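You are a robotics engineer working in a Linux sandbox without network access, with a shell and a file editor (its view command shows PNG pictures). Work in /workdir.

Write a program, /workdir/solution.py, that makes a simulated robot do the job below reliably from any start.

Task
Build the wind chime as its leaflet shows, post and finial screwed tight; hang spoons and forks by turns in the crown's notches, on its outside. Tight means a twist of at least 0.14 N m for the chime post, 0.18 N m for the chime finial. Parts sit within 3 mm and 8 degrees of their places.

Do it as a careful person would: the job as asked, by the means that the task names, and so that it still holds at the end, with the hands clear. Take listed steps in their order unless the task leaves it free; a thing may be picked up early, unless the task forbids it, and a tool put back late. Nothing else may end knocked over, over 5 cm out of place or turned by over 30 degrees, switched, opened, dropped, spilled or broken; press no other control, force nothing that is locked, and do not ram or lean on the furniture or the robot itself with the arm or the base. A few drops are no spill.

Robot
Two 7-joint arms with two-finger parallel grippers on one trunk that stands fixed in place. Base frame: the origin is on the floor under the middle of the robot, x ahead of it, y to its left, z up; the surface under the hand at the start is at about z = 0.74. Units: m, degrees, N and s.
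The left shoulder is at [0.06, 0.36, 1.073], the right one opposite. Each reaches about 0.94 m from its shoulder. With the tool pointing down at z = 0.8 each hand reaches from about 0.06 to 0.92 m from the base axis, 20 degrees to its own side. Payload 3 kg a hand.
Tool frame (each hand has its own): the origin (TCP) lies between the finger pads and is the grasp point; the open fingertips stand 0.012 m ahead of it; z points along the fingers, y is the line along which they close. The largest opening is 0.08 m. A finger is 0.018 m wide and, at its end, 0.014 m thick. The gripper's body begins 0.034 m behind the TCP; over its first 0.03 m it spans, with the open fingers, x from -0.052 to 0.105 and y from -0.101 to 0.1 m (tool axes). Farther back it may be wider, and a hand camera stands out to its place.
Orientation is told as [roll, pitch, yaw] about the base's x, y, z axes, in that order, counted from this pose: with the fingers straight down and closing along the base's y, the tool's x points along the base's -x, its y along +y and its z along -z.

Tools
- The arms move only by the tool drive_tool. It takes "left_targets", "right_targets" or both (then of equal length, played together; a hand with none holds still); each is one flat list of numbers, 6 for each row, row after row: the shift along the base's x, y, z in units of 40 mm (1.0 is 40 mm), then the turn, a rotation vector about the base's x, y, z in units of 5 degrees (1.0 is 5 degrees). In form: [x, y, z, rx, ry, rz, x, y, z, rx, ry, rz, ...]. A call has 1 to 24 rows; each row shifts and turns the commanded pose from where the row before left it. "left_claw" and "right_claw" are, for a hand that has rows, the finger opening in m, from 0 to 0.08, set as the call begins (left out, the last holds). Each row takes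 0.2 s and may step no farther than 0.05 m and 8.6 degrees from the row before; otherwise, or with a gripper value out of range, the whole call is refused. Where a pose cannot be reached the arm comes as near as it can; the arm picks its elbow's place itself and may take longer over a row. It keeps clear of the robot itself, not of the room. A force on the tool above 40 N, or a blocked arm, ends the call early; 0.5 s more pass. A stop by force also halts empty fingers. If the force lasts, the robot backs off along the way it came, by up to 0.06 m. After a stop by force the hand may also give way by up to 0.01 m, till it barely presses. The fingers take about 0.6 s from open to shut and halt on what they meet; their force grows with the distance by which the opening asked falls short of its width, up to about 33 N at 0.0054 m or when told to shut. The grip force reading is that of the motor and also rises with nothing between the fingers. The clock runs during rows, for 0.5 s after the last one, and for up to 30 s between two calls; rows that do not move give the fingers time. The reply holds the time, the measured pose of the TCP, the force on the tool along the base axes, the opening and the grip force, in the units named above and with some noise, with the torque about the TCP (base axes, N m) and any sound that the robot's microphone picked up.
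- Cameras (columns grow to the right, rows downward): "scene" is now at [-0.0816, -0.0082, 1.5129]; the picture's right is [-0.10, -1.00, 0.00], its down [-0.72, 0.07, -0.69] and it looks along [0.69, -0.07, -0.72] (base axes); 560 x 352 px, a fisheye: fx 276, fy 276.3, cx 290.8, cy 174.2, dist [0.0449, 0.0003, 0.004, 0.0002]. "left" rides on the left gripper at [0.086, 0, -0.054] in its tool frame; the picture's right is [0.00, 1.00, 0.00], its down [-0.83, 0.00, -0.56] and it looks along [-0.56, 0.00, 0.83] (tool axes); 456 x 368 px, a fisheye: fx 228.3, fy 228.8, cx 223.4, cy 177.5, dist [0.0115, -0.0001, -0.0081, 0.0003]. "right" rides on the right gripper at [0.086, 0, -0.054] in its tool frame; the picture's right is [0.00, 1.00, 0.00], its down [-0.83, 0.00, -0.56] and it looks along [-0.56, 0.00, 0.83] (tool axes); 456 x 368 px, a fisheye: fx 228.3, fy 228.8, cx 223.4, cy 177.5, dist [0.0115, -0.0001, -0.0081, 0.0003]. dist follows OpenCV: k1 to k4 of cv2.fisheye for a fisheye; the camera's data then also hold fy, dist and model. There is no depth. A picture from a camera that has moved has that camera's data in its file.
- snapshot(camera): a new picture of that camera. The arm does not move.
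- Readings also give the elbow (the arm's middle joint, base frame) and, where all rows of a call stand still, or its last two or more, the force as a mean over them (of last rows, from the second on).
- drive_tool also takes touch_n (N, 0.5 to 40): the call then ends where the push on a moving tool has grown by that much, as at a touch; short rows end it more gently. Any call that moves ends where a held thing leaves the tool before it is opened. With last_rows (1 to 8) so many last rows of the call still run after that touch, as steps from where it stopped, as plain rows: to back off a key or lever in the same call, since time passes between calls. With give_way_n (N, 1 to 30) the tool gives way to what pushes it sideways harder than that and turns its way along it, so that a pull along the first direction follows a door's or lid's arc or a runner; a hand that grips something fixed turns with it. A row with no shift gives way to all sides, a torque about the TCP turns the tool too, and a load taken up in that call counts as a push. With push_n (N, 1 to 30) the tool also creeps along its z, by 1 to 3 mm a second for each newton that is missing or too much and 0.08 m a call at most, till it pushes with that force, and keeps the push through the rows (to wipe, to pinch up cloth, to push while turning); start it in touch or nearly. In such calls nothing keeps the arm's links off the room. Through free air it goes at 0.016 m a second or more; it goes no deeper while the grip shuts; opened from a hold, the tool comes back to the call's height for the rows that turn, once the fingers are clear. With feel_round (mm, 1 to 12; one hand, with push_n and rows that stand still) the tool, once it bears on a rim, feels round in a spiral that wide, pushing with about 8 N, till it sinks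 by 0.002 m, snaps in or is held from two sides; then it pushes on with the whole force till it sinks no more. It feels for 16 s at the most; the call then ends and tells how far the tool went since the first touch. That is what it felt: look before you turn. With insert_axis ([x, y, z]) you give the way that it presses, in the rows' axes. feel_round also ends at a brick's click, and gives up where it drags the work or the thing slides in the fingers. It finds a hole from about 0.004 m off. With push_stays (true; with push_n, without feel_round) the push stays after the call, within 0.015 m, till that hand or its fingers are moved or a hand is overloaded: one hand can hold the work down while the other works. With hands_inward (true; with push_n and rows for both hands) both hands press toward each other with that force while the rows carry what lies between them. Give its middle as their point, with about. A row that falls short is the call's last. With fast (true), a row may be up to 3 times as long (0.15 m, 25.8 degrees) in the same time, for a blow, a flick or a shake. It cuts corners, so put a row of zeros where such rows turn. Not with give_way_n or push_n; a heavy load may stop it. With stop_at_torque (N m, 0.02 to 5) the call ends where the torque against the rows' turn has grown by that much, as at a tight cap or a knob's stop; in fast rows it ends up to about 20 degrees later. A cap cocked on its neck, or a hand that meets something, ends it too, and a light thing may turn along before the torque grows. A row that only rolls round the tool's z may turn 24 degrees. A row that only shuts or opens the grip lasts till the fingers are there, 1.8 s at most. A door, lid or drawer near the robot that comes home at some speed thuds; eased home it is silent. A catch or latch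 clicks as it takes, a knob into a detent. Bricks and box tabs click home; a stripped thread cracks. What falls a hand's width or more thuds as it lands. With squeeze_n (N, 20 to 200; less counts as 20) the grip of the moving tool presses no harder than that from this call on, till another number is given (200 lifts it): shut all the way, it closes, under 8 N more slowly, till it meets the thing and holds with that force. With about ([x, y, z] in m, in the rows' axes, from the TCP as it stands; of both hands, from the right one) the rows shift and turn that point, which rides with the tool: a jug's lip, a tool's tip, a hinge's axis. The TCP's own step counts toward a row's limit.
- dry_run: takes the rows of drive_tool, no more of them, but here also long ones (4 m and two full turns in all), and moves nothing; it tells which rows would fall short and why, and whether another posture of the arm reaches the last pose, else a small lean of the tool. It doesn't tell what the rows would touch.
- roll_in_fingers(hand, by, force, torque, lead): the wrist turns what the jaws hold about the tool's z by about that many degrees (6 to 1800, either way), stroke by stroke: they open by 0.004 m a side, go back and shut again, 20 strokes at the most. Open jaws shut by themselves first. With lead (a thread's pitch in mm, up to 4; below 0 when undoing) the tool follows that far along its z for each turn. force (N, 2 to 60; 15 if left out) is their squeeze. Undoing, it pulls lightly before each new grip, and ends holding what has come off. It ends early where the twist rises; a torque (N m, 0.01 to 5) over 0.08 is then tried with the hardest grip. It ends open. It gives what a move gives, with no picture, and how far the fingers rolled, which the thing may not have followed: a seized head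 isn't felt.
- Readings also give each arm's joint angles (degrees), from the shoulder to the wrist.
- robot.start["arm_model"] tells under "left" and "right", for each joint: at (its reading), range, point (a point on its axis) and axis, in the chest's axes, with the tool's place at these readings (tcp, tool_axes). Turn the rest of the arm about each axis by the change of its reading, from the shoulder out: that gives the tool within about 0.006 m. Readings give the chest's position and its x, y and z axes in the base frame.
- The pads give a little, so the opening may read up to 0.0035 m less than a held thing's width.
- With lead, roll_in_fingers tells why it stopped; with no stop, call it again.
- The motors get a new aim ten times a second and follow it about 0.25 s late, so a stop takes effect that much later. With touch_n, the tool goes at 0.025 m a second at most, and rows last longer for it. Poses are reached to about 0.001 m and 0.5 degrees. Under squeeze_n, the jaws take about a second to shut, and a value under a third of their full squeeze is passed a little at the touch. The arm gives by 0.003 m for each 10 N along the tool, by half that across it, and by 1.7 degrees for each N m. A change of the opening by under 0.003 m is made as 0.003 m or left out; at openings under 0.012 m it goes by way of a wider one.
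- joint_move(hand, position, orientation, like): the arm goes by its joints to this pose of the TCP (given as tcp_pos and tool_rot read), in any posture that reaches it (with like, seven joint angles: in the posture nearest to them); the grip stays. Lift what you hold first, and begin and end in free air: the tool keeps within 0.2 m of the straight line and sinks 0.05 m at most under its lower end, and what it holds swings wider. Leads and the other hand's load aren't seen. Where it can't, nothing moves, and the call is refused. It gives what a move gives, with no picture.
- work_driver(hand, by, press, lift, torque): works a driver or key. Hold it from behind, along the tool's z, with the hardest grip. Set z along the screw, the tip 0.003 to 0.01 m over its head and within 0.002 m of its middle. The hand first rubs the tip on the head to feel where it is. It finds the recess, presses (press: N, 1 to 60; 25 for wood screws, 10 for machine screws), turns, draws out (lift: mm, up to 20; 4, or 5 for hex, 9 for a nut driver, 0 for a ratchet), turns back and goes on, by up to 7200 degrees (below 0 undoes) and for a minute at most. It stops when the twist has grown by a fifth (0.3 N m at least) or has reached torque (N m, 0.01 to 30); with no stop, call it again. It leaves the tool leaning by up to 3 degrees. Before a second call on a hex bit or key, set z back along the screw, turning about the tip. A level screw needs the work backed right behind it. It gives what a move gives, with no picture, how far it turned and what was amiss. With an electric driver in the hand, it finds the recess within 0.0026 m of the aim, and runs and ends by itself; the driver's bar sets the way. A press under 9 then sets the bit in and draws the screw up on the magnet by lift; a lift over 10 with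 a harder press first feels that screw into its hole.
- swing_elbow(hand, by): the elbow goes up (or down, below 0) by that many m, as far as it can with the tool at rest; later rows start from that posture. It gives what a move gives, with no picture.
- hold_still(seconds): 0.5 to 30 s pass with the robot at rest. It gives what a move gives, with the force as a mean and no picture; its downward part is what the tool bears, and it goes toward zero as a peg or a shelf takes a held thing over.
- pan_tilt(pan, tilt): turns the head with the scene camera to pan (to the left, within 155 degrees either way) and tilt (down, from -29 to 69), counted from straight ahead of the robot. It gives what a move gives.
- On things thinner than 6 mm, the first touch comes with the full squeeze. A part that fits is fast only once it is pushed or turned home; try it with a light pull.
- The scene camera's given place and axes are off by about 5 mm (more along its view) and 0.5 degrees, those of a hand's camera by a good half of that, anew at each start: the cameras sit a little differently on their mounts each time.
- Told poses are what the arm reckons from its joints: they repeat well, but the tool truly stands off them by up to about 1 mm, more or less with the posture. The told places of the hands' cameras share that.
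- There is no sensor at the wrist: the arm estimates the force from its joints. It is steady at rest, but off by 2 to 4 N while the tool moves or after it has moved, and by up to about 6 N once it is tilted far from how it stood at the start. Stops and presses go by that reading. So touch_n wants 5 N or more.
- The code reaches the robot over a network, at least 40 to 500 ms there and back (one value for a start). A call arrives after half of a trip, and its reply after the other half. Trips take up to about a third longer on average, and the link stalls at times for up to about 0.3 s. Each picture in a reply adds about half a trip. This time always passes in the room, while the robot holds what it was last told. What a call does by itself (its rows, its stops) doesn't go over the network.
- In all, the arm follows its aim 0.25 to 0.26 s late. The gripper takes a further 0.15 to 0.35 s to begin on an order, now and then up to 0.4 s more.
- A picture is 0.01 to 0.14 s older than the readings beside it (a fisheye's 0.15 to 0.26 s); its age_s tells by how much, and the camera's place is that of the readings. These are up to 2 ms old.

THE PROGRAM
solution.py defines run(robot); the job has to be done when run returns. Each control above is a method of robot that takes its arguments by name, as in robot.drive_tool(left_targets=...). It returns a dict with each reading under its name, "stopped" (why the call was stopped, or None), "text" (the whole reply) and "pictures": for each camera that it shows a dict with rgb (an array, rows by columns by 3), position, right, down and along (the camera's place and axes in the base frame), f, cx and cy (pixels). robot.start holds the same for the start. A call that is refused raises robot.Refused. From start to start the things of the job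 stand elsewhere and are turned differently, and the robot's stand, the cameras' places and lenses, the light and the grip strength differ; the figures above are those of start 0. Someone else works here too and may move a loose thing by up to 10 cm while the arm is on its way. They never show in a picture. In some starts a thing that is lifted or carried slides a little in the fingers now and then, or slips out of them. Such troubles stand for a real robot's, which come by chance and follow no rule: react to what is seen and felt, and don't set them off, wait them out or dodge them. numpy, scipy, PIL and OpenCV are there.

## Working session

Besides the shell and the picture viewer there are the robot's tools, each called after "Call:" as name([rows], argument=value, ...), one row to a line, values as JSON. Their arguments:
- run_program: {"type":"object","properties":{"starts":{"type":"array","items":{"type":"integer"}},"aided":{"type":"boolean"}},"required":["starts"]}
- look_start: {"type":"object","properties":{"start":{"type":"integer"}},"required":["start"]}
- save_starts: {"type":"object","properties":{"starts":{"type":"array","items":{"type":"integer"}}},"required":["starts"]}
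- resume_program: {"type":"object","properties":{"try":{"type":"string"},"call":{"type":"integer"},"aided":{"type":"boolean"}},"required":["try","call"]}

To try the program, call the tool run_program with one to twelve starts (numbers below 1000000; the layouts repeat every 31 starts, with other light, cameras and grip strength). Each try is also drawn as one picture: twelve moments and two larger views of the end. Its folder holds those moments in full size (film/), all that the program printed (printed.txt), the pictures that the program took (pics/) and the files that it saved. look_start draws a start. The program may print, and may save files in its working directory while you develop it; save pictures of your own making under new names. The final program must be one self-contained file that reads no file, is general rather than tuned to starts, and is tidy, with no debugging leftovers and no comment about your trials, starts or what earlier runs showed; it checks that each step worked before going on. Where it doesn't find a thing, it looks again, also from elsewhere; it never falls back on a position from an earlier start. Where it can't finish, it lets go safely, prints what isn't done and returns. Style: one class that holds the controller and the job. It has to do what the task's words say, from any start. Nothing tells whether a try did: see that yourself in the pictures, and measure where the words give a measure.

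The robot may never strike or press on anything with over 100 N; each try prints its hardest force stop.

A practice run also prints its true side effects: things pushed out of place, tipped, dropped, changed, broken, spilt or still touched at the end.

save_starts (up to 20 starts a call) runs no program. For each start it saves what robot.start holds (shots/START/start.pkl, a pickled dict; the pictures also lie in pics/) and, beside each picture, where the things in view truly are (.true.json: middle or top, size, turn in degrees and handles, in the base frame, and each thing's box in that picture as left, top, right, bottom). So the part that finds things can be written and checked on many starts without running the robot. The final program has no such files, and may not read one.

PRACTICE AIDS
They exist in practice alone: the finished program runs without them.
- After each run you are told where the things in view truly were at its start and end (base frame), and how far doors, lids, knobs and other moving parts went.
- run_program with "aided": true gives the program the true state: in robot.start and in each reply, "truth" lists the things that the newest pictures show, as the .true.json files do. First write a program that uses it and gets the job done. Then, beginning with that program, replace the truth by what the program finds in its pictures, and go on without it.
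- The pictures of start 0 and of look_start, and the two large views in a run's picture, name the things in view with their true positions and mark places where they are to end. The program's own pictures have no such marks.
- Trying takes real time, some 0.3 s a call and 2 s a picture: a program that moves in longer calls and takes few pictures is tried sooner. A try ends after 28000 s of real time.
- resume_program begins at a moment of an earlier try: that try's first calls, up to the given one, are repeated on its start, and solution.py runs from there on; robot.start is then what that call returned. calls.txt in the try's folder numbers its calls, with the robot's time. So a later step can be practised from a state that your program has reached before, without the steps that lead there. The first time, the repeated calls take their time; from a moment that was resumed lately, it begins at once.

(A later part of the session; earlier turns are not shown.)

```bash
cd /workdir; ls; wc -l src/*.py solution.py; ls dev | head -100 | tr '\n' ' '; ls runs | tail -5
```

```text
dev
pics
runs
shots
solution.py
src
src_027
src_030
src_031
src_036
src_043
src_045
src_050
src_051
src_054
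start0
tmp
    54 src/a_head.py
   372 src/b_see.py
   104 src/c_shapes.py
   287 src/d_room.py
   498 src/e_robot.py
   985 src/f_job.py
  2276 solution.py
  4576 total
base.py build.sh debug.py dr.sh e1.py e10.py e11.py e12.py e2.py e3.py e4.py e5.py e6.py e7.py e8.py e80.py e81.py e82.py e83.py e84.py e9.py ed.py fk.py hk.py inject.py kin.py lg.sh mall.sh mk.sh mock.py old_shapes.py p1.py p10.py p11.py p12.py p13.py p14.py p15.py p2.py p3.py p4.py p5.py p6.py p7.py p8.py p9.py pk.py r.py sk.sh slips.py slips2.py t1.py t10.py t100.py t101.py t102.py t103.py t104.py t105.py t11.py t12.py t120.py t121.py t122.py t123.py t124.py t125.py t126.py t127.py t128.py t129.py t13.py t130.py t131.py t132.py t133.py t134.py t135.py t14.py t15.py t16.py t17.py t18.py t19.py t2.py t20.py t21.py t22.py t23.py t24.py t25.py t26.py t27.py t28.py t29.py t3.py t30.py t31.py t32.py t33.py 054_start120
054_start121
054_start122
054_start123
054_start124
```

```bash
cd /workdir; cat src/e_robot.py
```

```text
# ---------------------------------------------------------------- the controller

SIDE = {"left": 1, "right": -1}
SURVEY = {"left": [(0.50, 0.33, 1.02, 0, 0), (0.50, 0.10, 1.0, 0, 0), (0.62, 0.2, 1.04, 0, -25)],
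          "right": [(0.48, -0.4, 1.0, 0, 0), (0.64, -0.36, 1.04, 0, -25), (0.48, -0.2, 1.0, 0, 0)]}
# Where the hands pass a spoon or fork to each other, and the heading from the right hand to the left.
MEETING, ACROSS = np.array([0.55, -0.08, 1.1]), 100
EMPTY = 0.0008  # the opening under which shut fingers hold nothing
WORK_AREA = (0.48, -0.6), (0.97, 0.55)
HOMES = {"board": ((0.55, -0.1), (0.95, 0.5)), "rack": ((0.55, -0.6), (0.95, -0.1))}
# What each hand has to find, what it first takes its bearings from, and its turned views as (yaw, y).
LOOKOUT = {"left": (["board", "crown", "foot", "tube", "disc", "bead 1", "bead 2", "post", "dome", "finial"],
                    ["board", "crown", "foot", "tube"], [(-60, 0.34), (60, 0.05)]),
           "right": (["rack"], ["foot", "rack"], [(60, -0.37), (-60, -0.12)])}


class WindChime:
    def __init__(self, robot):
        self.robot = robot
        self.reading = robot.start
        self.shoulder, self.mount, self.cloth, self.views = {}, {}, {}, {}
        for hand in SIDE:
            picture, (tcp, tool) = robot.start["pictures"][hand], self.pose(hand)
            axes = np.array([picture[key] for key in ("right", "down", "along")]) @ tool
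            self.mount[hand] = [(picture["position"] - tcp) @ tool, Rotation.from_matrix(axes).as_matrix()]
            self.shoulder[hand] = np.add(robot.start["chest position"], robot.start["arm_model"][hand]["point"][1])
        self.things = {}  # by name, in the base frame
        self.held = {}  # by hand, in the tool frame
        self.built = []  # the names of what sits on the foot
        self.racked = set(SLOTS)  # the names of what hangs in the rack
        self.lost = []  # the hands and names of what has slipped and is yet to be found
        self.rack_home = None  # where the rack belongs, while it is slid aside
        self.vacated = []  # places and radii where the first pictures show things that may be moved
        self.misses = collections.Counter()  # by name, how often a fallen thing was reached for in vain
        self.notches = {}  # for each spoon and fork, the yaw at which the right hand hooks it on
        self.doubtful = {"finial"}  # the names of parts that may rest in any way
        self.studied = []  # the hands whose cameras are closely calibrated
        self.wall = min(self.pose("right")[0][1] - 0.11, -0.53)  # how far to the right the room is known to be free

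    # ------------------------------------------------------------ moving

    def pose(self, hand):
        tool = Rotation.from_euler("xyz", self.reading[hand + "_tool_rot"], degrees=True).as_matrix()
        return np.array(self.reading[hand + "_tcp_pos"]), tool @ FINGERS_DOWN

    def outward(self, hand, place):
        return bearing(place - self.shoulder[hand])

    def attitude(self, hand):
        """The hand's yaw, counted on as far as its wrist is wound, and its lean."""
        tcp, tool = self.pose(hand)
        forearm, bend, wrist = self.reading[hand + "_joint angles"][4:]
        wound = self.outward(hand, tcp) + SIDE[hand] * (wrist + forearm * np.cos(np.radians(bend)))
        yaw = wound + wrap(bearing(tool[:, 1]) - 90 - wound)
        return np.array([yaw, np.degrees(np.arctan2(tool[:, 2] @ heading(yaw), -tool[2, 2]))])

    def width(self, hand):
        return self.reading[hand + "_width"]

    def drive(self, hand, rows, width=None, **options):
        """Plays rows of shifts (m) and turns (degrees); tells whether they ran to their end without a touch."""
        goal = self.pose(hand)[0] + np.sum(rows, axis=0)[:3]
        rows = np.array(rows) / [0.04, 0.04, 0.04, 5, 5, 5]
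        if width is not None and hand not in self.held:
            options[hand + "_claw"] = width
        for first in range(0, len(rows), 24):
            options[hand + "_targets"] = rows[first:first + 24].ravel().tolist()
            self.reading = self.robot.drive_tool(**options)
            self.check_grip(hand)
            if "leant on" in self.reading["text"]:
                raise RuntimeError(f"the {hand} arm touches something")
            if "asked" in (self.reading["stopped"] or ""):
                return False
            if self.reading["stopped"]:
                raise RuntimeError(f"the {hand} hand met something")
        if np.linalg.norm(self.pose(hand)[0] - goal) > 0.012:
            raise RuntimeError(f"the {hand} arm fell short")
        return True

    def shift(self, hand, by, pace=0.01, **options):
        count = int(np.linalg.norm(by) / pace) + 1
        return self.drive(hand, [[*np.divide(by, count), 0, 0, 0]] * count + [[0] * 6], **options)

    def move(self, hand, place, attitude=None, point=np.zeros(3), pace=0.04, spin=7.0, **options):
        """Takes a point of the tool straight to a place while the hand turns to a yaw and lean."""
        (tcp, tool), first = self.pose(hand), self.attitude(hand)
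        last = first if attitude is None else np.array(attitude, float)
        slant, start = rotation_vector(tool @ stance(*first).T), tcp + tool @ point
        degrees = np.linalg.norm(last - first) + np.linalg.norm(slant)
        if hand in self.held:
            pace, spin = min(pace, 0.012), min(spin, 4)
        count = int(max(np.linalg.norm(place - start) / pace, degrees / spin)) + 1
        rows = []
        for share in np.linspace(0, 1, count + 1)[1:]:
            next_tool = turn(slant, 1 - share) @ stance(*(first + share * (last - first)))
            next_tcp = start + share * (place - start) - next_tool @ point
            rows.append([*(next_tcp - tcp), *rotation_vector(next_tool @ tool.T)])
            tcp, tool = next_tcp, next_tool
        return self.drive(hand, rows + [[0] * 6], **options)

    def settle(self, hand, place, attitude=None, point=np.zeros(3), **options):
        """Like move, and then takes out what the arm fell short."""
        if not self.move(hand, place, attitude, point, **options):
            return False
        for _ in range(3):
            tcp, tool = self.pose(hand)
            miss = place - tcp - tool @ point
            if np.hypot(np.linalg.norm(miss[:2]), miss[2] / 2) < 0.4 * MM:
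                break
            self.shift(hand, 0.7 * miss)
        return np.linalg.norm(miss) < 3 * MM

    def fingers(self, hand, width):
        self.drive(hand, [[0] * 6] * 5, width)

    def twist(self, hand):
        """Waits a moment; gives the torque on the tool about the vertical."""
        self.reading = self.robot.hold_still(seconds=1.0)
        return self.reading[hand + "_ft_torque"][2]

    # ------------------------------------------------------------ keeping clear

    def reaches(self, hand, place, tool, stretch=0.0):
        return np.linalg.norm(forearm(self.shoulder[hand], place, tool)[0] - self.shoulder[hand]) < 0.703 + stretch

    def wrist_bend(self, hand, place, tool):
        """The sine of the wrist's bend toward the robot, or 1 if it bends aside; it stops at about -0.55."""
        along = forearm(self.shoulder[hand], place, tool)[1]
        side = heading(self.outward(hand, place) + 90)
        return np.cross(along, tool[:, 2]) @ side if abs(tool[:, 2] @ side) < 0.26 else 1.0

    def bends_back(self, hand, place, tool):
        """Tells whether the wrist is straight or bent back; turning there would wind the forearm to its stop."""
        return self.wrist_bend(hand, place, tool) < 0.2

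    def floor(self, points, margin=0.001):
        """The height of the table, the board or the rack's base under points."""
        return TABLE + sum(height * (inside(self.things[name], points) > -margin)
                           for name, height in (("board", 0.008), ("rack", 0.01)) if name in self.things)

    def obstacles(self, ignore=()):
        clouds = [surface(thing) - 0.003 * UP * (name == "board")
                  for name, thing in self.things.items() if name not in ignore]
        return np.vstack(clouds + [np.zeros((1, 3))])

    def boxes(self, hand, width):
        boxes = hand_boxes(width)
        if hand in self.held:
            points = surface(self.held[hand])
            slices = [points[points[:, 0] // 0.025 == k] for k in np.unique(points[:, 0] // 0.025)]
            boxes = np.vstack([boxes, [np.stack([part.min(0), part.max(0)], 1) for part in slices]])
        return boxes

    def off_wall(self, hand, boxes, tcp, tool):
        balls = forearm_balls(self.shoulder[hand], tcp, tool)
        return min(corners(boxes, tcp, tool)[:, 1].min(), balls[:, 1].min() - 0.05) - self.wall

    def room(self, hand, boxes, tcp, tool, points):
        """How far the hand and the forearm stay from the wall and the points."""
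        ends, balls = corners(boxes, tcp, tool), forearm_balls(self.shoulder[hand], tcp, tool)
        if (ends[:, 2] < self.floor(ends, 0.004) + 0.0005).any():
            return 0.0
        return min(gap(boxes, tcp, tool, points), self.off_wall(hand, boxes, tcp, tool) + 0.011,
                   spatial.distance.cdist(balls, points[points[:, 2] > 0.8]).min(initial=1) - 0.062)

    def headroom(self, hand, boxes, tcp, tool, points):
        """The least room on the way straight up."""
        return min(self.room(hand, boxes, tcp + rise * UP, tool, points) for rise in np.arange(0, 0.25, 0.02))

    def best_grip(self, hand, places, boxes, options, ignore=(), aslant=False):
        """Of the (yaw, lean) options, the one with most room at the places and above them, or else behind the tool.

        Gives it with a small shift of the grasp point that keeps the fingers off the floor and off edges.
        """
        points, best = self.obstacles(ignore), (-1, None)
        for (yaw, lean), back in itertools.product(options, (0, 0.003, -0.003)):
            tool, wound = stance(yaw, lean), yaw - self.outward(hand, places[0])
            ends = corners(boxes, places[0] - back * heading(yaw), tool)
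            rise = max((self.floor(ends, 0.004) + 0.0015 - ends[:, 2]).max(), 0)
            offset = rise * UP - back * heading(yaw)
            cost = 1e-5 * abs(wound) + 1e-4 * abs(lean) + abs(back) + rise
            cost += 0.004 * self.bends_back(hand, places[0], tool)
            too_high = rise > places[0][2] - ends[::len(boxes), 2].min() - 0.0025
            if too_high or not -115 < -SIDE[hand] * wound < 205 or 0.014 - cost < best[0]:
                continue
            out, stretch, least_bend = (-tool[:, 2], 0.008, 0.2) if aslant else (UP, 0, -0.5)
            passed = [place + h * out for place in places for h in (0, 0.08)]
            if all(self.reaches(hand, place, tool, stretch) and self.wrist_bend(hand, place, tool) > least_bend
                   for place in passed):
                room = min(self.room(hand, boxes, place + offset + h * out, tool, points)
                           for place in places for h in (0, 0.02, 0.05, 0.09, 0.14))
                if room > 0.003 and min(room, 0.014) - cost > best[0]:
                    best = min(room, 0.014) - cost, ((yaw, lean), offset)
        return best[1]

    def all_round(self, hand, place, leans):
        return [(self.outward(hand, place) + SIDE[hand] * a, lean) for a in range(-190, 101, 10) for lean in leans]

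    def ceiling(self, hand, way):
        """How high the hand gets over a waypoint (place and attitude); 0 if it is out of reach."""
        return next((z for z in np.arange(1.35, 0.75, -0.01)
                     if self.reaches(hand, at_height(way, z), stance(*way[3:]))), 0)

    def at_ease(self, hand, way):
        """Tells whether the arm can pass a waypoint with its elbow and wrist bent."""
        pose = way[:3], stance(*way[3:])
        return self.reaches(hand, *pose, 0.012) and not self.bends_back(hand, *pose)

    def route(self, hand, place, attitude, width):
        """Waypoints that lead from above the hand to above a pose, over or round all things."""
        tcp = self.pose(hand)[0]
        first, last = np.r_[tcp, self.attitude(hand)], np.r_[place, attitude]
        boxes, points = self.boxes(hand, max(self.width(hand), width or 0)), self.obstacles()
        detours = [[first + share * (last - first) + np.r_[far * heading(bearing(place - tcp) + aside), 0, 0]]
                   for far in (0.08, 0.18) for aside in range(0, 360, 45) for share in (0.5, 0.9, 0.1)]
        detours.sort(key=lambda via: apart(via[0], first) + apart(via[0], last))

        def awkward_start(way):
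            return apart(way, tcp) < 0.08 and not self.at_ease(hand, way)

        for margin, via in itertools.product((0.015, 0.004), [[]] + detours):
            ways = np.array([first, *via, last])
            lowest, highest = ways[:, 2].copy(), np.array([self.ceiling(hand, way) for way in ways])
            if not highest[1:-1].all():
                continue
            for level in np.arange(lowest.max(), max(highest.max(), lowest.max()) + 0.01, 0.015):
                ways[:, 2] = np.maximum(np.minimum(level, highest), lowest)
                path = np.vstack([np.linspace(a, b, int(np.abs((b - a) / (0.02, 0.02, 0.02, 8, 8)).max()) + 2)
                                  for a, b in zip(ways, ways[1:])])
                under_way = itertools.dropwhile(awkward_start, path)
                if (all(self.room(hand, boxes, way[:3], stance(*way[3:]), points) > margin for way in path)
                        and all(self.at_ease(hand, way) for way in under_way)):
                    return list(ways)
        raise RuntimeError(f"the {hand} hand finds no free way")

    def travel(self, hand, place, attitude, width=None):
        """Goes to a pose over and round all things."""
        for way in self.route(hand, place, attitude, width) + [np.r_[place, attitude]]:
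            if np.any(np.abs(way - np.r_[self.pose(hand)[0], self.attitude(hand)]) > [0.002, 0.002, 0.002, 1, 1]):
                self.move(hand, way[:3], way[3:], width=width)

    def hover(self, hand, place, attitude, width=None):
        """Goes as near to a pose as it is free and within reach."""
        boxes, points, tool = self.boxes(hand, width or self.width(hand)), self.obstacles(), stance(*attitude)
        place = np.array(place, float)
        for _ in range(100):
            if self.off_wall(hand, boxes, place, tool) < 0.005:
                place[1] += 0.005
            elif not self.reaches(hand, place, tool):
                place -= 0.01 * heading(self.outward(hand, place))
            elif self.room(hand, boxes, place, tool, points) < 0.015:
                place += 0.01 * UP
            else:
                break
        self.travel(hand, place, attitude, width)

    def askew(self, hand):
        """How far the upper arm or the forearm is twisted; that grows as the hand goes round."""
        angles = np.abs(self.reading[hand + "_joint angles"])
        return max(angles[2], angles[4] - 30)

    def raise_elbow(self, hand):
        """Brings the elbow back over the arm if it has swung aside, so that the forearm is where it is reckoned."""
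        if self.askew(hand) > 25:
            self.reading = self.robot.swing_elbow(hand=hand, by=0.1)

    def park(self, hand):
        """Takes an empty hand out of the way; it goes the last bit by its joints, to get the elbow over the arm."""
        side = SIDE[hand]
        places = [[0.42, max(0.45 * side, self.wall + 0.13), 1.05]]
        if hand in self.held or np.linalg.norm(self.pose(hand)[0] - places[0]) < 0.02:
            return
        try:
            self.travel(hand, np.array([0.5, 0.34 * side, 1.07]), (0, 0))
        except RuntimeError:
            if self.pose(hand)[0][2] < 1.06:
                raise
        if self.askew(hand) > 50:
            places.insert(0, [0.5, 0.3 * side, 1.15])
            self.move(hand, np.array(places[0]))
        for place in places:
            wound = -side * self.outward(hand, place)
            self.reading = self.robot.joint_move(hand=hand, position=place, orientation=[0, 0, 0],
                                                 like=[wound, -30, 0, 150, 0, 60, wound])

    # ------------------------------------------------------------ seeing

    def look(self, hand):
        picture = self.robot.snapshot(camera=hand)["pictures"][hand]
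        return make_view(picture, *self.pose(hand), self.width(hand), self.mount[hand], self.cloth.get(hand))

    def overview(self, hand):
        self.park(hand)
        views = []
        for x, y, z, yaw, lean in SURVEY[hand]:
            self.hover(hand, (x, y, z), (yaw, lean))
            views.append(self.look(hand))
        self.cloth.setdefault(hand, np.median([view["cloth"] for view in views], axis=0))
        return views

    def look_round(self, hand, place):
        """Three views of what lies under a place, from round about it."""
        views = []
        for wound in (-130, -40, 50):
            yaw = self.outward(hand, place) + SIDE[hand] * wound
            self.hover(hand, place + 0.02 * heading(yaw), (yaw, 0), 0.08)
            views.append(self.look(hand))
        return views

    def note(self, name, thing):
        """Keeps a thing's place, and with it that of whatever stands on it."""
        if name == "foot":
            for other in self.built:
                self.things[other]["place"] = self.things[other]["place"] + thing["place"] - self.things[name]["place"]
        if name == "rack":
            for other in self.racked:
                self.things[other] = in_rack(thing, other)
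        self.things[name] = thing

    def guesses(self, views, kind, low, high, fallen):
        """How and where between two corners a thing may rest, and how well the colours speak for that."""
        shape = SHAPES[kind]
        if shape["colour"] == "wood":
            for place, yaw, score in oblong_candidates(views, shape, low, high, 5):
                yield new_thing(kind, place, yaw), score
            return
        for place, score in round_candidates(views, shape, low, high, 5):
            for guess in upright_guesses(kind, at_height(place, self.floor(place))):
                yield guess, score
        if fallen and "half" in shape:
            for place, yaw, score in oblong_candidates(views, shape, np.maximum(low, (0, -0.3)), high, 3):
                for toward in (yaw, yaw + 180):
                    yield tipped(new_thing(kind, place), toward, 92 if kind == "post" else 90, self.floor(place)), score

    def identify(self, views, name, low, high, fallen=False, least=0.55):
        """Looks for a thing between two corners, where no other is known; tells whether it is there."""
        kind, best = name.split()[0], (least, None)
        others = [thing for other, thing in self.things.items()
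                  if other != name and "rings" in thing["shape"] and "rings" in SHAPES[kind]
                  and (not fallen or other == "foot" or thing["shape"]["colour"] == SHAPES[kind]["colour"])]
        for guess, score in self.guesses(views, kind, low, high, fallen):
            if any(apart(surface(guess).mean(0), thing["place"]) < radius_of(thing) + 0.008 for thing in others):
                continue
            if kind == "finial":
                thing = finial_pose(views, guess, guess["place"][2], True)
            else:
                thing = relocate(views, guess, 5, 1.5, *looseness(guess), count=7 if "wires" in guess["shape"] else 19)
            if kind in ("post", "tube"):
                axis = np.linspace(point_of(thing, 0.01), point_of(thing, 2 * thing["shape"]["half"][0] - 0.01), 20)
                total, seen = colour_plan(views, thing["shape"]["colour"], axis[None])
                score = total.sum() / (seen.sum() + 5) - 0.3 * (not stands(thing))
            merit = thing["support"] + 0.5 * score
            print("   cand", name, guess["place"].round(3), round(float(score), 2), round(thing["support"], 2), thing["axes"][:, 2].round(2))  # DEV
            if merit > best[0]:
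                best = merit, thing
        if best[1]:
            self.note(name, best[1])
        return best[1] is not None

    def search(self, hand, name):
        """Finds a thing anew: first round where it was, then all over the table."""
        if name in self.racked:
            name = "rack"
        if name in SLOTS:
            return self.find_fallen(name)
        if name.split()[0] in TILTS:
            self.doubtful.add(name)
        if name in self.things:
            middle, views = self.things[name]["place"], []
            yaw = self.outward(hand, middle)
            for aside in (-0.06, 0.06):
                self.hover(hand, at_height(middle, 1.0) - 0.06 * heading(yaw) + aside * heading(yaw + 90), (yaw, 0))
                views.append(self.look(hand))
            least = {"finial": 0.4, "post": 0.6, "rack": 0.6, "board": 0.6}.get(name, 0.8)
            if self.identify(views, name, middle[:2] - 0.14, middle[:2] + 0.14, True, least):
                return
        for eye in sorted(SIDE, key=lambda other: other != hand):
            if eye != hand:
                self.park(hand)
            found = self.identify(self.overview(eye), name, *WORK_AREA, True)
            if eye != hand:
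                self.park(eye)
            if found:
                return
        raise RuntimeError(f"the {name} is not to be found")

    def fallen_pieces(self, views, name, middle, reach):
        """How a spoon or fork may have come to rest within some reach of a place, the likeliest first."""
        kind = name.split()[0]
        grid = ground_grid(middle[:2] - reach - 0.07, middle[:2] + reach + 0.07, 0.003)
        grid[..., 2] = self.floor(grid) + 0.005
        found = streak_candidates(views, grid, 4)
        for place, yaw, _ in oblong_candidates(views, SHAPES[kind], middle[:2] - reach, middle[:2] + reach, 3):
            if all(apart(place, other) > 0.01 or abs(wrap(yaw - along, 180)) > 5 for other, along in found):
                found.append((place, yaw))
        guesses = list(leaning_guesses(kind, self.things["rack"]))
        for place, yaw in found:
            guesses += lying_guesses(kind, at_height(place, self.floor(place)), yaw)
        guesses = [guess for guess in guesses if apart(middle_of(guess), middle) < 1.5 * reach
                   and min(apart(middle_of(guess), shoulder) for shoulder in self.shoulder.values()) < 0.87]
        return fallen_poses(views, guesses, self.obstacles([name]))

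    def find_fallen(self, name):
        """Finds a spoon or fork that hangs nowhere: first round where it was, then all over the table."""
        middle = at_height(middle_of(self.things[name]), TABLE)
        best = self.things[name] = dict(toppled(name.split()[0], middle, 0, 90, 0), merit=0.7)
        for reach in (0.2, 0.5):
            views = self.look_round("right", at_height(middle, 0.97)) if reach < 0.5 else self.overview("right")
            for guess in self.fallen_pieces(views, name, middle, reach):
                print("  guess", middle_of(guess), round(guess["merit"], 2), attitude_along(guess))  # DEV
                if best["merit"] < min(guess["merit"] + 0.2, 0.95):
                    self.things[name] = guess
                    close = self.look_round("right", middle_of(guess) + 0.09 * UP)
                    pieces = self.fallen_pieces(close, name, middle_of(guess), 0.04)
                    best = self.things[name] = max([best, *pieces], key=lambda piece: piece["merit"])
                    print("  fallen", [(middle_of(piece), round(piece["merit"], 2), attitude_along(piece)) for piece in pieces[:1]])  # DEV
            if best["merit"] > 0.7:
                return
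        raise RuntimeError(f"the {name} is not to be found")

    def study(self, name):
        """Sees from three sides, close by, how a part rests, if that is in doubt."""
        for _ in range(3):
            if name not in self.doubtful:
                return
            thing = self.things[name]
            middle = point_of(thing, KNURL) if name == "finial" else middle_of(thing)
            views = self.look_round("left", middle + (0.045 if thing["kind"] in ("finial", "bead") else 0.07) * UP)
            floors = np.unique(self.floor(middle + np.array([0.006 * heading(a) for a in range(0, 360, 45)])))
            thing = max((resting_pose(views, thing, floor) for floor in floors), key=lambda other: other["support"])
            print("  study", name, thing["place"], round(bearing(thing["axes"][:, 2])), round(np.degrees(np.arccos(thing["axes"][2, 2]))), round(thing["support"], 2))  # DEV
            if thing["support"] > 0.4:
                self.things[name] = thing
                self.doubtful.remove(name)
            else:
                self.search("left", name)

    def follow(self, views, thing):
        """Fits a loose thing anew as the hand comes nearer; its support tells whether it is still there."""
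        if "views" in thing:
            there = overlap([colour_window(views[-1], "brass", point_of(thing, KNURL))], thing) ** 1.3
            return dict(finial_pose(thing["views"] + views, thing, thing["floor"], False), support=there)
        if len(views) == 1:
            return relocate(views, thing, 3, 0.7, *looseness(thing))
        return relocate(views, thing, 2, 0.7, *looseness(thing), count=7, lifts=(0, -2.5, 2.5))

    def grounded(self, thing):
        """A thing as it was seen, but no lower than the table or the board lets it be."""
        points = surface(thing)
        return dict(thing, place=thing["place"] + max(np.min(self.floor(points)) - points[:, 2].min(), 0) * UP)

    def calibrate(self, hand, views, names):
        """Finds how the hand's camera truly sits, from things seen with the hand turned variously."""
        names, mount = [name for name in names if name in self.things], list(self.mount[hand])
        things = [dict(self.things[name]) for name in names]
        for name, thing in zip(names, things):
            thing["place"] = at_height(thing["place"], TABLE if name == "rack" else self.floor(thing["place"]))
            thing["slack"] = slack_of(6, 0.3, 0, looseness(thing)[1])
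        fit(views, things, (6, 5, 4, 3, 3, 2, 2, 1.5), mount)
        print("mount", hand, (mount[0] * 1000).round(2), [round(t["support"], 2) for t in things], things[0]["place"])  # DEV
        if max((thing["support"] for thing in things), default=0) < 0.5:
            return False
        self.mount[hand] = mount
        for name, thing in zip(names, things):
            self.note(name, thing)
        return True

    def find_wall(self, views):
        """Takes the wall to stand where the cloth ends on the right."""
        grid = ground_grid((0.58, -0.9), (0.95, -0.3), 0.005) + TABLE * UP
        cloth, seen = colour_plan(views, "cloth", grid)
        self.wall = min(grid[0, np.cumsum(0.5 - cloth.sum(0) / (seen.sum(0) + 1)).argmax() + 1, 1], -0.53)
        print("wall", self.wall)  # DEV

    def survey(self):
        """Finds all things of the job."""
        for hand in SIDE:
            self.move(hand, at_height(self.pose(hand)[0], 1.08), width=0.08)
        self.park("right")
        for hand, (names, marks, extra) in LOOKOUT.items():
            views = self.views[hand] = self.overview(hand)
            for name in marks:
                if name not in self.things:
                    self.identify(views, name, *HOMES.get(name, WORK_AREA))
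            for yaw, y in extra:
                self.hover(hand, (0.66, y, 1.04), (yaw, 0))
                views.append(self.look(hand))
            self.calibrate(hand, views, marks[hand == "left":])
            for name in names:
                if name not in self.things or name == "board":
                    if not self.identify(views, name, *HOMES.get(name, WORK_AREA)):
                        self.search(hand, name)
            if hand == "right":
                self.find_wall(views)
            self.park(hand)
        self.vacated = [(self.things["foot"]["place"], 0.078), (self.things["finial"]["place"], 0.04)]
```

```bash
cd /workdir; sed -n 1,420p src/f_job.py
```

```text
    # ------------------------------------------------------------ taking hold and letting go

    def in_hand(self, hand):
        return carried(self.held[hand], *self.pose(hand))

    def note_held(self, hand, thing):
        """Keeps how a thing lies in the hand; the fingers have centred it."""
        tcp, tool = self.pose(hand)
        held = dict(without(thing, "fallen", "laid"), place=(thing["place"] - tcp) @ tool, axes=tool.T @ thing["axes"])
        held["axes"] = turn(np.cross(held["axes"][:, 2], (0, 1, 0)), -np.degrees(held["axes"][1, 2])) @ held["axes"]
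        held["place"] = (grasp_point(thing) - tcp) @ tool * (1, 0, 1) - grasp_point(held) + held["place"]
        self.held[hand] = held

    def holds(self, hand, thing):
        return self.width(hand) > EMPTY and abs(self.width(hand) + 0.001 - grip_of(thing)[1]) < 0.0035

    def check_grip(self, hand):
        """Notices when a held thing has left the fingers or has turned in them."""
        held = self.held.get(hand)
        if held is None or self.holds(hand, held):
            return
        self.reading = self.robot.hold_still(seconds=1.0)
        off_chime = "foot" in self.things and apart(self.pose(hand)[0], self.things["foot"]["place"]) > 0.03
        if self.width(hand) > EMPTY and off_chime:
            held["grip"] = grip_of(held)[0], self.width(hand) + 0.001
            raise RuntimeError(f"the {held['name']} has turned in the fingers")
        self.lost.append((hand, self.let_go(hand)))
        raise RuntimeError(f"the {held['name']} slipped out of the fingers")

    def let_go(self, hand):
        """Counts the held thing among the others again; gives its name."""
        thing = self.in_hand(hand)
        if thing.pop("views", None):
            self.doubtful.add("finial")
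        del self.held[hand]
        self.things[thing["name"]] = without(thing, "grip")
        return thing["name"]

    def release(self, hand):
        name = self.let_go(hand)
        self.fingers(hand, self.width(hand) + 0.014)
        return name

    def close_in(self, hand, name, plan):
        """Brings the open fingers round a thing, watching it; tells whether they got there."""
        self.study(name)
        if self.askew(hand) > 35:
            self.park(hand)
        thing, views = self.things[name], []
        grip = plan(thing)
        if grip is None:
            return False
        self.hover(hand, grasp_point(thing) + grip[1] + 0.075 * UP, grip[0], 0.08)
        if "fallen" in thing:
            self.raise_elbow(hand)
        for rise in (0.03, 0, None):
            views.append(self.look(hand))
            thing = self.follow(views, thing)
            print("  close", name, thing["place"].round(4), thing["axes"][:, 2].round(3), round(thing["support"], 2))  # DEV
            if thing["support"] < (0.27 if "fallen" in thing else 0.35):
                break
            self.note(name, self.grounded(thing))
            place = grasp_point(self.things[name]) + grip[1]
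            if rise is None:
                return self.settle(hand, place, pace=0.002)
            options = dict(pace=0.005, touch_n=10 if rise else 7) if rise == 0 or "fallen" in thing else {}
            if not self.move(hand, place + rise * UP, grip[0], width=opening_for(thing), **options):
                break
        self.shift(hand, 0.04 * UP)
        return False

    def shut(self, hand, name):
        """Shuts the fingers; round a lying spoon or fork they first go down till they touch."""
        if name in SLOTS and self.pose(hand)[0][2] < TABLE + 0.03:
            self.shift(hand, -0.006 * UP, pace=0.0006, touch_n=5)
        self.fingers(hand, 0)

    def grasp(self, hand, name, plan):
        """Shuts the fingers on a thing; `plan` gives the grip for the thing as it was last seen."""
        for _ in range(3):
            if self.close_in(hand, name, plan):
                self.shut(hand, name)
                thing = self.things[name]
                if "fallen" in thing and 0.005 < self.width(hand) < 0.01:  # the handle narrows
                    thing = dict(thing, grip=(grip_of(thing)[0], self.width(hand) + 0.001))
                if self.holds(hand, thing):
                    del self.things[name]
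                    self.note_held(hand, dict(thing, name=name))
                    return
                self.fingers(hand, opening_for(thing))
                self.shift(hand, 0.04 * UP)
            self.search(hand, name)
        raise RuntimeError(f"the {name} could not be grasped")

    def check_held(self, hand, least=0.0):
        """Sees how the held thing has slid or pivoted in the fingers; a change under `least` does not count."""
        before, (tcp, tool) = self.in_hand(hand), self.pose(hand)
        thing = held_pose([self.look(hand)], before)
        print("  held", ((thing["place"] - before["place"]) * 1000).round(1), rotation_vector(thing["axes"] @ before["axes"].T).round(1), round(thing["support"], 2))  # DEV
        if thing["support"] > 0.35 and np.linalg.norm(thing["place"] - before["place"]) >= least:
            self.held[hand] = dict(thing, place=(thing["place"] - tcp) @ tool, axes=tool.T @ thing["axes"])

    def free_ground(self, plates=("board", "rack")):
        """A grid on the table, and how far from each place the cloth reaches that the plates leave bare."""
        grid = ground_grid((0.42, self.wall + 0.02), (0.96, 0.6), GRID) + TABLE * UP
        cloth, seen = colour_plan(self.views["left"] + self.views["right"], "cloth", grid)
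        free = ndimage.binary_fill_holes(ndimage.median_filter(cloth > 0.3 * seen, 3))
        for place, radius in self.vacated:
            free |= np.linalg.norm(grid - place, axis=-1) < radius
        for name in plates:
            free &= inside(self.things[name], grid) < 0
        return grid, ndimage.distance_transform_edt(np.pad(free, 1))[1:-1, 1:-1] * GRID

    def put_down(self, hand, chime):
        """Sets what a hand holds on a free patch away from the chime, fit to be taken up again."""
        held = self.held[hand]
        name, lean = held["name"], laying_lean(held, self.attitude(hand)[1])
        (grid, cloth), others = self.free_ground(), spatial.cKDTree(self.obstacles(["board"])[:, :2])
        ground = np.maximum(cloth, inside(self.things["board"], grid))
        spots = grid[::3, ::3].reshape(-1, 3)
        free = np.min([ground[::3, ::3].ravel(), others.query(spots[:, :2])[0],
                       np.linalg.norm(spots - chime, axis=1) / 2 - 0.06,
                       0.8 - np.linalg.norm((spots - self.shoulder[hand])[:, :2], axis=1)], axis=0)
        lowest = (surface(held) @ stance(0, lean).T)[:, 2].min()
        loose = [other for other in ("post", *STACK) if other not in self.built]

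        def lies_well(laid):
            points = surface(laid)[:, :2]
            if others.query(points)[0].min() < 0.005:
                return False
            if name in SLOTS:
                return (level_at(grid, ground, points).min() > 0.005
                        and self.piece_grip(name, dict(without(laid, "grip"), fallen=True)))
            if "grip" in laid or stands(laid):
                return True
            later = self.part_grip(laid, loose)
            return later and not self.bends_back("left", grasp_point(laid), stance(*later[0]))

        merit = np.minimum(free, 0.07) - 0.05 * np.linalg.norm(spots - self.pose(hand)[0], axis=1)
        for spot in spots[np.argsort(-merit)[:400:5]]:
            place = at_height(spot, self.floor(spot) - lowest + 0.002)
            options = [way for way in self.all_round(hand, place, [lean])[4::2]
                       if not self.bends_back(hand, place, stance(*way))
                       and lies_well(carried(held, place, stance(*way)))]
            grip = self.best_grip(hand, [place], hand_boxes(opening_for(held)), options)
            if grip:
                self.hover(hand, place + 0.14 * UP, grip[0])
                self.raise_elbow(hand)
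                self.hover(hand, place + 0.03 * UP, grip[0])
                self.move(hand, place + 0.004 * UP, grip[0], pace=0.004, touch_n=8)
                self.shift(hand, -0.008 * UP, pace=0.001, touch_n=5)
                if name in SLOTS:
                    self.shift(hand, 0.002 * UP)
                self.things[self.release(hand)]["laid"] = True
                if "grip" in held or name in SLOTS:
                    self.lost.append((hand, name))
                self.shift(hand, 0.04 * UP)
                return
        raise RuntimeError(f"there is no room to set down the {name}")

    def draw_out(self, hand):
        """Lifts a held thing a little and draws it out from under whatever is over it."""
        self.shift(hand, 0.012 * UP, pace=0.004)
        (tcp, tool), boxes, points = self.pose(hand), self.boxes(hand, self.width(hand)), self.obstacles()

        def merit(way):
            room = min(self.headroom(hand, boxes, tcp + way, tool, points),
                       *(self.room(hand, boxes, tcp + share * way, tool, points) for share in (0.3, 0.5, 0.75)))
            return min(room, 0.008) * self.reaches(hand, tcp + way + 0.1 * UP, tool) - 0.02 * np.linalg.norm(way)

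        self.shift(hand, max((far * heading(a) for far in (0, 0.03, 0.06, 0.1) for a in range(0, 360, 20)), key=merit))

    def rail_grip(self, way):
        """A grip of the right hand in which it can slide the rack by its rail."""
        rack = self.things["rack"]
        start = rack["place"] + rack["axes"] @ RAIL
        options = [(bearing(rack["axes"][:, 0]) + aside, lean) for aside in (-90, 90) for lean in (0, 8, -8)]
        return self.best_grip("right", [start, start + way], hand_boxes(0.02), options, ["rack", *self.racked])

    def sight_rack(self):
        """Fits the rack anew from above its rail; tells whether it is about where it was."""
        rack = relocate([self.look("right")], self.things["rack"], 4, 0.1, 0, 3, spins=(0, -5, 5))
        print("  rack", ((rack["place"] - self.things["rack"]["place"]) * 1000).round(1), round(bearing(rack["axes"][:, 0]), 1), round(rack["support"], 2))  # DEV
        if rack["support"] > 0.35:
            self.note("rack", rack)
        return rack["support"] > 0.35

    def slide_rack(self, place):
        """Slides the rack to a place, with all that hangs on it."""
        hand, rack = "right", self.things["rack"]
        grip = self.rail_grip(place - rack["place"])
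        if grip is None:
            raise RuntimeError("the rack's rail is out of reach")
        for other in SIDE:
            self.park(other)
        self.lost.append((hand, "rack"))
        self.hover(hand, rack["place"] + rack["axes"] @ RAIL + 0.07 * UP, grip[0], 0.08)
        if not self.sight_rack():
            raise RuntimeError("the rack is not where it was")
        rack = self.things["rack"]
        rail = rack["place"] + rack["axes"] @ RAIL
        self.move(hand, rail + 0.04 * UP, width=0.02)
        if not self.settle(hand, rail, pace=0.004, touch_n=7):
            raise RuntimeError("something is in the way of the rack's rail")
        self.fingers(hand, 0)
        self.shift(hand, at_height(place - rack["place"], 0), pace=0.004, touch_n=15)
        self.note("rack", dict(rack, place=rack["place"] + at_height(self.pose(hand)[0] - rail, 0)))
        self.fingers(hand, 0.02)
        self.shift(hand, 0.07 * UP)
        self.fingers(hand, 0.08)
        if self.sight_rack():
            self.lost.pop()
        self.find_lost()

    def clear_rack(self, name):
        """Slides the rack away from a thing that has fallen near it, if there is room; tells whether it did."""
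        rack, points, (grid, cloth) = self.things["rack"], surface(self.things[name]), self.free_ground(["board"])
        ways = [far * heading(a) for far in (0.11, 0.08, 0.05) for a in range(-150, -29, 10)]
        ways = [way for way in ways if level_at(grid, cloth, surface(rack) + way).min() > 0.005]
        for way in sorted(ways, key=lambda way: inside(rack, points - way).mean()):
            if -0.15 < inside(rack, points).mean() > inside(rack, points - way).mean() + 0.02 and self.rail_grip(way):
                self.rack_home = rack["place"]
                self.misses[name] = 0
                self.lost.append(("right" if name in SLOTS else "left", name))
                self.slide_rack(rack["place"] + way)
                return True
        return False

    def return_rack(self):
        """Slides the rack back if it has been slid aside."""
        for _ in range(3):
            if self.rack_home is None or apart(self.things["rack"]["place"], self.rack_home) < 0.012:
                self.rack_home = None
                return
            self.slide_rack(self.rack_home)
        raise RuntimeError("the rack does not go back")

    def pinch_ways(self, name):
        """The ways in which either hand can get its fingers round a fallen thing: hand, grip, opening, pose."""
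        thing, hands = self.things[name], sorted(SIDE, reverse=name in SLOTS)
        for hand, (grip, opening, yaws) in itertools.product(hands, pinches(thing)):
            place = grasp_point(dict(thing, grip=grip))
            place[2] = max(place[2], self.floor(place) + 0.0055)
            options = list(itertools.product(yaws, range(-42, 25, 6)))
            way = self.best_grip(hand, [place], hand_boxes(opening), options, [name], True)
            if way:
                yield hand, grip, opening, place + way[1], way[0]

    def fetch(self, name, chime):
        """Pinches a fallen thing that is hemmed in and lays it on a free patch; after a miss it tries another way."""
        ways = list(itertools.islice(self.pinch_ways(name), self.misses[name] + 1))
        if len(ways) <= self.misses[name] and self.rack_home is None and self.clear_rack(name):
            return
        if not ways:
            self.lost.append(("right" if name in SLOTS else "left", name))
            raise RuntimeError(f"the {name} is out of reach")
        hand, grip, opening, place, attitude = ways[-1]
        print("  pinch", hand, grip, opening, place, attitude)  # DEV
        out = -stance(*attitude)[:, 2]
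        self.misses[name] += 1
        for other in SIDE:
            self.park(other)
        self.lost.append((hand, name))
        self.hover(hand, place + 0.14 * out, attitude, opening)
        self.move(hand, place + 0.14 * out)
        self.raise_elbow(hand)
        self.move(hand, place + 0.03 * out, pace=0.02)
        self.settle(hand, place, pace=0.004, touch_n=7)
        self.shut(hand, name)
        if self.width(hand) < EMPTY:
            raise RuntimeError(f"the {hand} hand misses the {name}")
        self.lost.pop()
        self.note_held(hand, dict(self.things.pop(name), name=name, grip=(grip[0], self.width(hand) + 0.001)))
        self.draw_out(hand)
        self.put_down(hand, chime)
        self.misses[name] = 0
        self.park(hand)
        self.find_lost()

    def part_grip(self, thing, ignore, leans=(0,)):
        """A grip of the left hand in which a standing, tipped or lying part can be held upright."""
        options = self.all_round("left", thing["place"], leans)
        if thing["kind"] == "crown":
            options = [(yaw + wrap(bearing(thing["axes"][:, 0]) + 22.5 - yaw, 45), lean) for yaw, lean in options]
        if not stands(thing):
            toward, tilt = bearing(thing["axes"][:, 2]), np.degrees(np.arccos(thing["axes"][2, 2]))
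            options = [(toward + 180 * k, max(lean - tilt * (-1) ** k, -46))
                       for k in range(-2, 3) for lean in (leans if tilt < 45 else [44])
                       if -56 < lean - tilt * (-1) ** k < 40]
        return self.best_grip("left", [grasp_point(thing)], hand_boxes(opening_for(thing)), options, ignore)

    def aside_grip(self, thing, ignore):
        """A grip of the left hand in which a part can be set down again, standing or lying level."""
        options = self.all_round("left", thing["place"], (0, 10, 20))
        if not stands(thing):
            droop = -np.degrees(np.arcsin(thing["axes"][2, 2]))
            options = [(bearing(thing["axes"][:, 2]) + 180 * k, lean) for k in range(-2, 3)
                       for lean in range(-36, 25, 6) if -40 < lean + droop * (-1) ** k < 18]
        return self.best_grip("left", [grasp_point(thing)], hand_boxes(opening_for(thing)), options, ignore)

    def make_room(self, name, plan, chime):
        """Lays aside another part if that is in the way of a grip; tells whether the grip can be had."""
        self.study(name)
        thing = self.things[name]
        if plan(thing, [name]):
            return True
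        for other in reversed(STACK):
            if other not in self.built and plan(thing, [name, other]):
                self.lay_aside(other, chime)
                return True
        return False

    def lay_aside(self, name, chime):
        self.study(name)
        if not self.aside_grip(self.things[name], [name]):
            return self.fetch(name, chime)
        self.grasp("left", name, lambda thing: self.aside_grip(thing, [name]))
        self.shift("left", 0.03 * UP)
        self.put_down("left", chime)

    # ------------------------------------------------------------ the foot

    def spot_margins(self):
        """Places on the table, and by what margin the foot could be pulled to each and built on there."""
        (grid, free), rack = self.free_ground(), self.things["rack"]
        free = free - 0.07
        way = level_at(grid, free, np.linspace(self.things["foot"]["place"], grid, 12)[2:]).min(0)
        left, right = (np.linalg.norm((grid - self.shoulder[hand])[..., :2], axis=-1) for hand in SIDE)
        beside_rack = np.linalg.norm(grid - rack["place"] - rack["axes"] @ (-0.04, 0.195, 0), axis=-1)
        margins = [2 * free, 6 * way, 0.775 - left, 0.69 - right,
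                   (beside_rack - 0.08) / 2, (-inside(rack, grid) - 0.09) / 2]
        return grid.reshape(-1, 3), np.min(margins, axis=0).ravel()

    def slide_foot(self, spot):
        """Pulls the foot by its stud toward a spot, if it can be with a finger behind the stud."""
        def plan(foot):
            start = grasp_point(foot)
            way = (at_height(spot, start[2]) - start) * (1 if across else min(1, 0.05 / apart(spot, start)))
            options = self.all_round(hand, start, (0, 10, 20, 26))
            options = [o for o in options if not across or abs(wrap(o[0] - bearing(way) - 90, 180)) < 16]
            places = np.linspace(start, start + way, 4)
            return self.best_grip(hand, places, hand_boxes(opening_for(foot)), options, ["foot"])

        for across, hand in itertools.product((True, False), ("right", "left")):
            if plan(self.things["foot"]):
                if not self.study_foot(hand):
                    return
                self.grasp(hand, "foot", plan)
                way = at_height(spot - self.in_hand(hand)["place"], 0)
                self.shift(hand, 0.002 * UP)
                self.shift(hand, way * (1 if across else min(1, 0.05 / np.linalg.norm(way))), pace=0.008)
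                self.release(hand)
                self.shift(hand, 0.07 * UP, pace=0.03)
                self.things["foot"] = new_thing("foot", at_height(self.things["foot"]["place"], TABLE))
                if not self.chime_in_place(self.look(hand)):
                    self.search(hand, "foot")
                self.park(hand)
                return
        raise RuntimeError("the foot's stud is out of reach")

    def chime_in_place(self, view):
        """Tells whether the foot is within a centimetre of where it was, and follows it if it has shifted."""
        before = self.things["foot"]
        foot = dict(before, behind=[self.things[name] for name in self.built if name in STACK])
        foot = relocate([view], foot, 3, 0.1, count=37)
        print("  chime", ((foot["place"] - before["place"]) * 1000).round(1), round(foot["support"], 2))  # DEV
        if foot["support"] > 0.35 and apart(foot["place"], before["place"]) > 0.0025:
            self.note("foot", dict(before, place=at_height(foot["place"], before["place"][2])))
        return foot["support"] > 0.35

    def study_foot(self, hand):
        """Calibrates a hand's camera closely on the foot, unless that is done; looks for a foot that has gone."""
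        if hand in self.studied:
            return True
        foot, views = self.things["foot"]["place"], []
        for wound, lean, back in ((-70, 0, 0), (0, 0, 0), (70, 0, 0), (0, 30, 0.05)):
            yaw = self.outward(hand, foot) + wound
            self.hover(hand, foot + 0.085 * UP - back * heading(yaw), (yaw, lean), 0.08)
            views.append(self.look(hand))
        if self.calibrate(hand, views, ["foot"]):
            self.studied.append(hand)
        else:
            self.search(hand, "foot")
            self.park(hand)
        return hand in self.studied

    def clear_way(self, spot):
        """Lays aside what is in the foot's way to a spot, and the finial if it would lie under the chime."""
        way = np.linspace(self.things["foot"]["place"], spot, 12)[:, :2]
        for name in STACK:
            points = surface(self.things[name])[:, None, :2]
            crowded = name == "finial" and apart(self.things[name]["place"], spot) < 0.18
            if crowded or np.linalg.norm(points - way, axis=-1).min() < 0.074:
                if self.make_room(name, self.aside_grip, spot):
                    self.lay_aside(name, spot)
                self.park("left")

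    def place_foot(self):
        """Brings the foot to where both hands can work all round it."""
        for _ in range(10):
            foot = self.things["foot"]["place"]
            spots, merit = self.spot_margins()
            spot = spots[merit.argmax()]
            print("spot", spot, merit.max().round(3), apart(spot, self.shoulder["right"]))  # DEV
            if merit[np.linalg.norm(spots - foot, axis=1).argmin()] < min(merit.max() - 0.012, 0.01):
                self.clear_way(spot)
                self.slide_foot(spot)
                continue
            for hand in ("right", "left"):
                self.study_foot(hand)
                self.park(hand)
            if len(self.studied) == 2 and apart(foot, self.things["foot"]["place"]) < 0.01:
                return self.clear_way(self.things["foot"]["place"])
        raise RuntimeError("the foot does not stay where it can be built on")

    # ------------------------------------------------------------ threading

    def take_part(self, name, height):
        """Lifts a part with the left hand so that it can be held upright at a height over the foot."""
```

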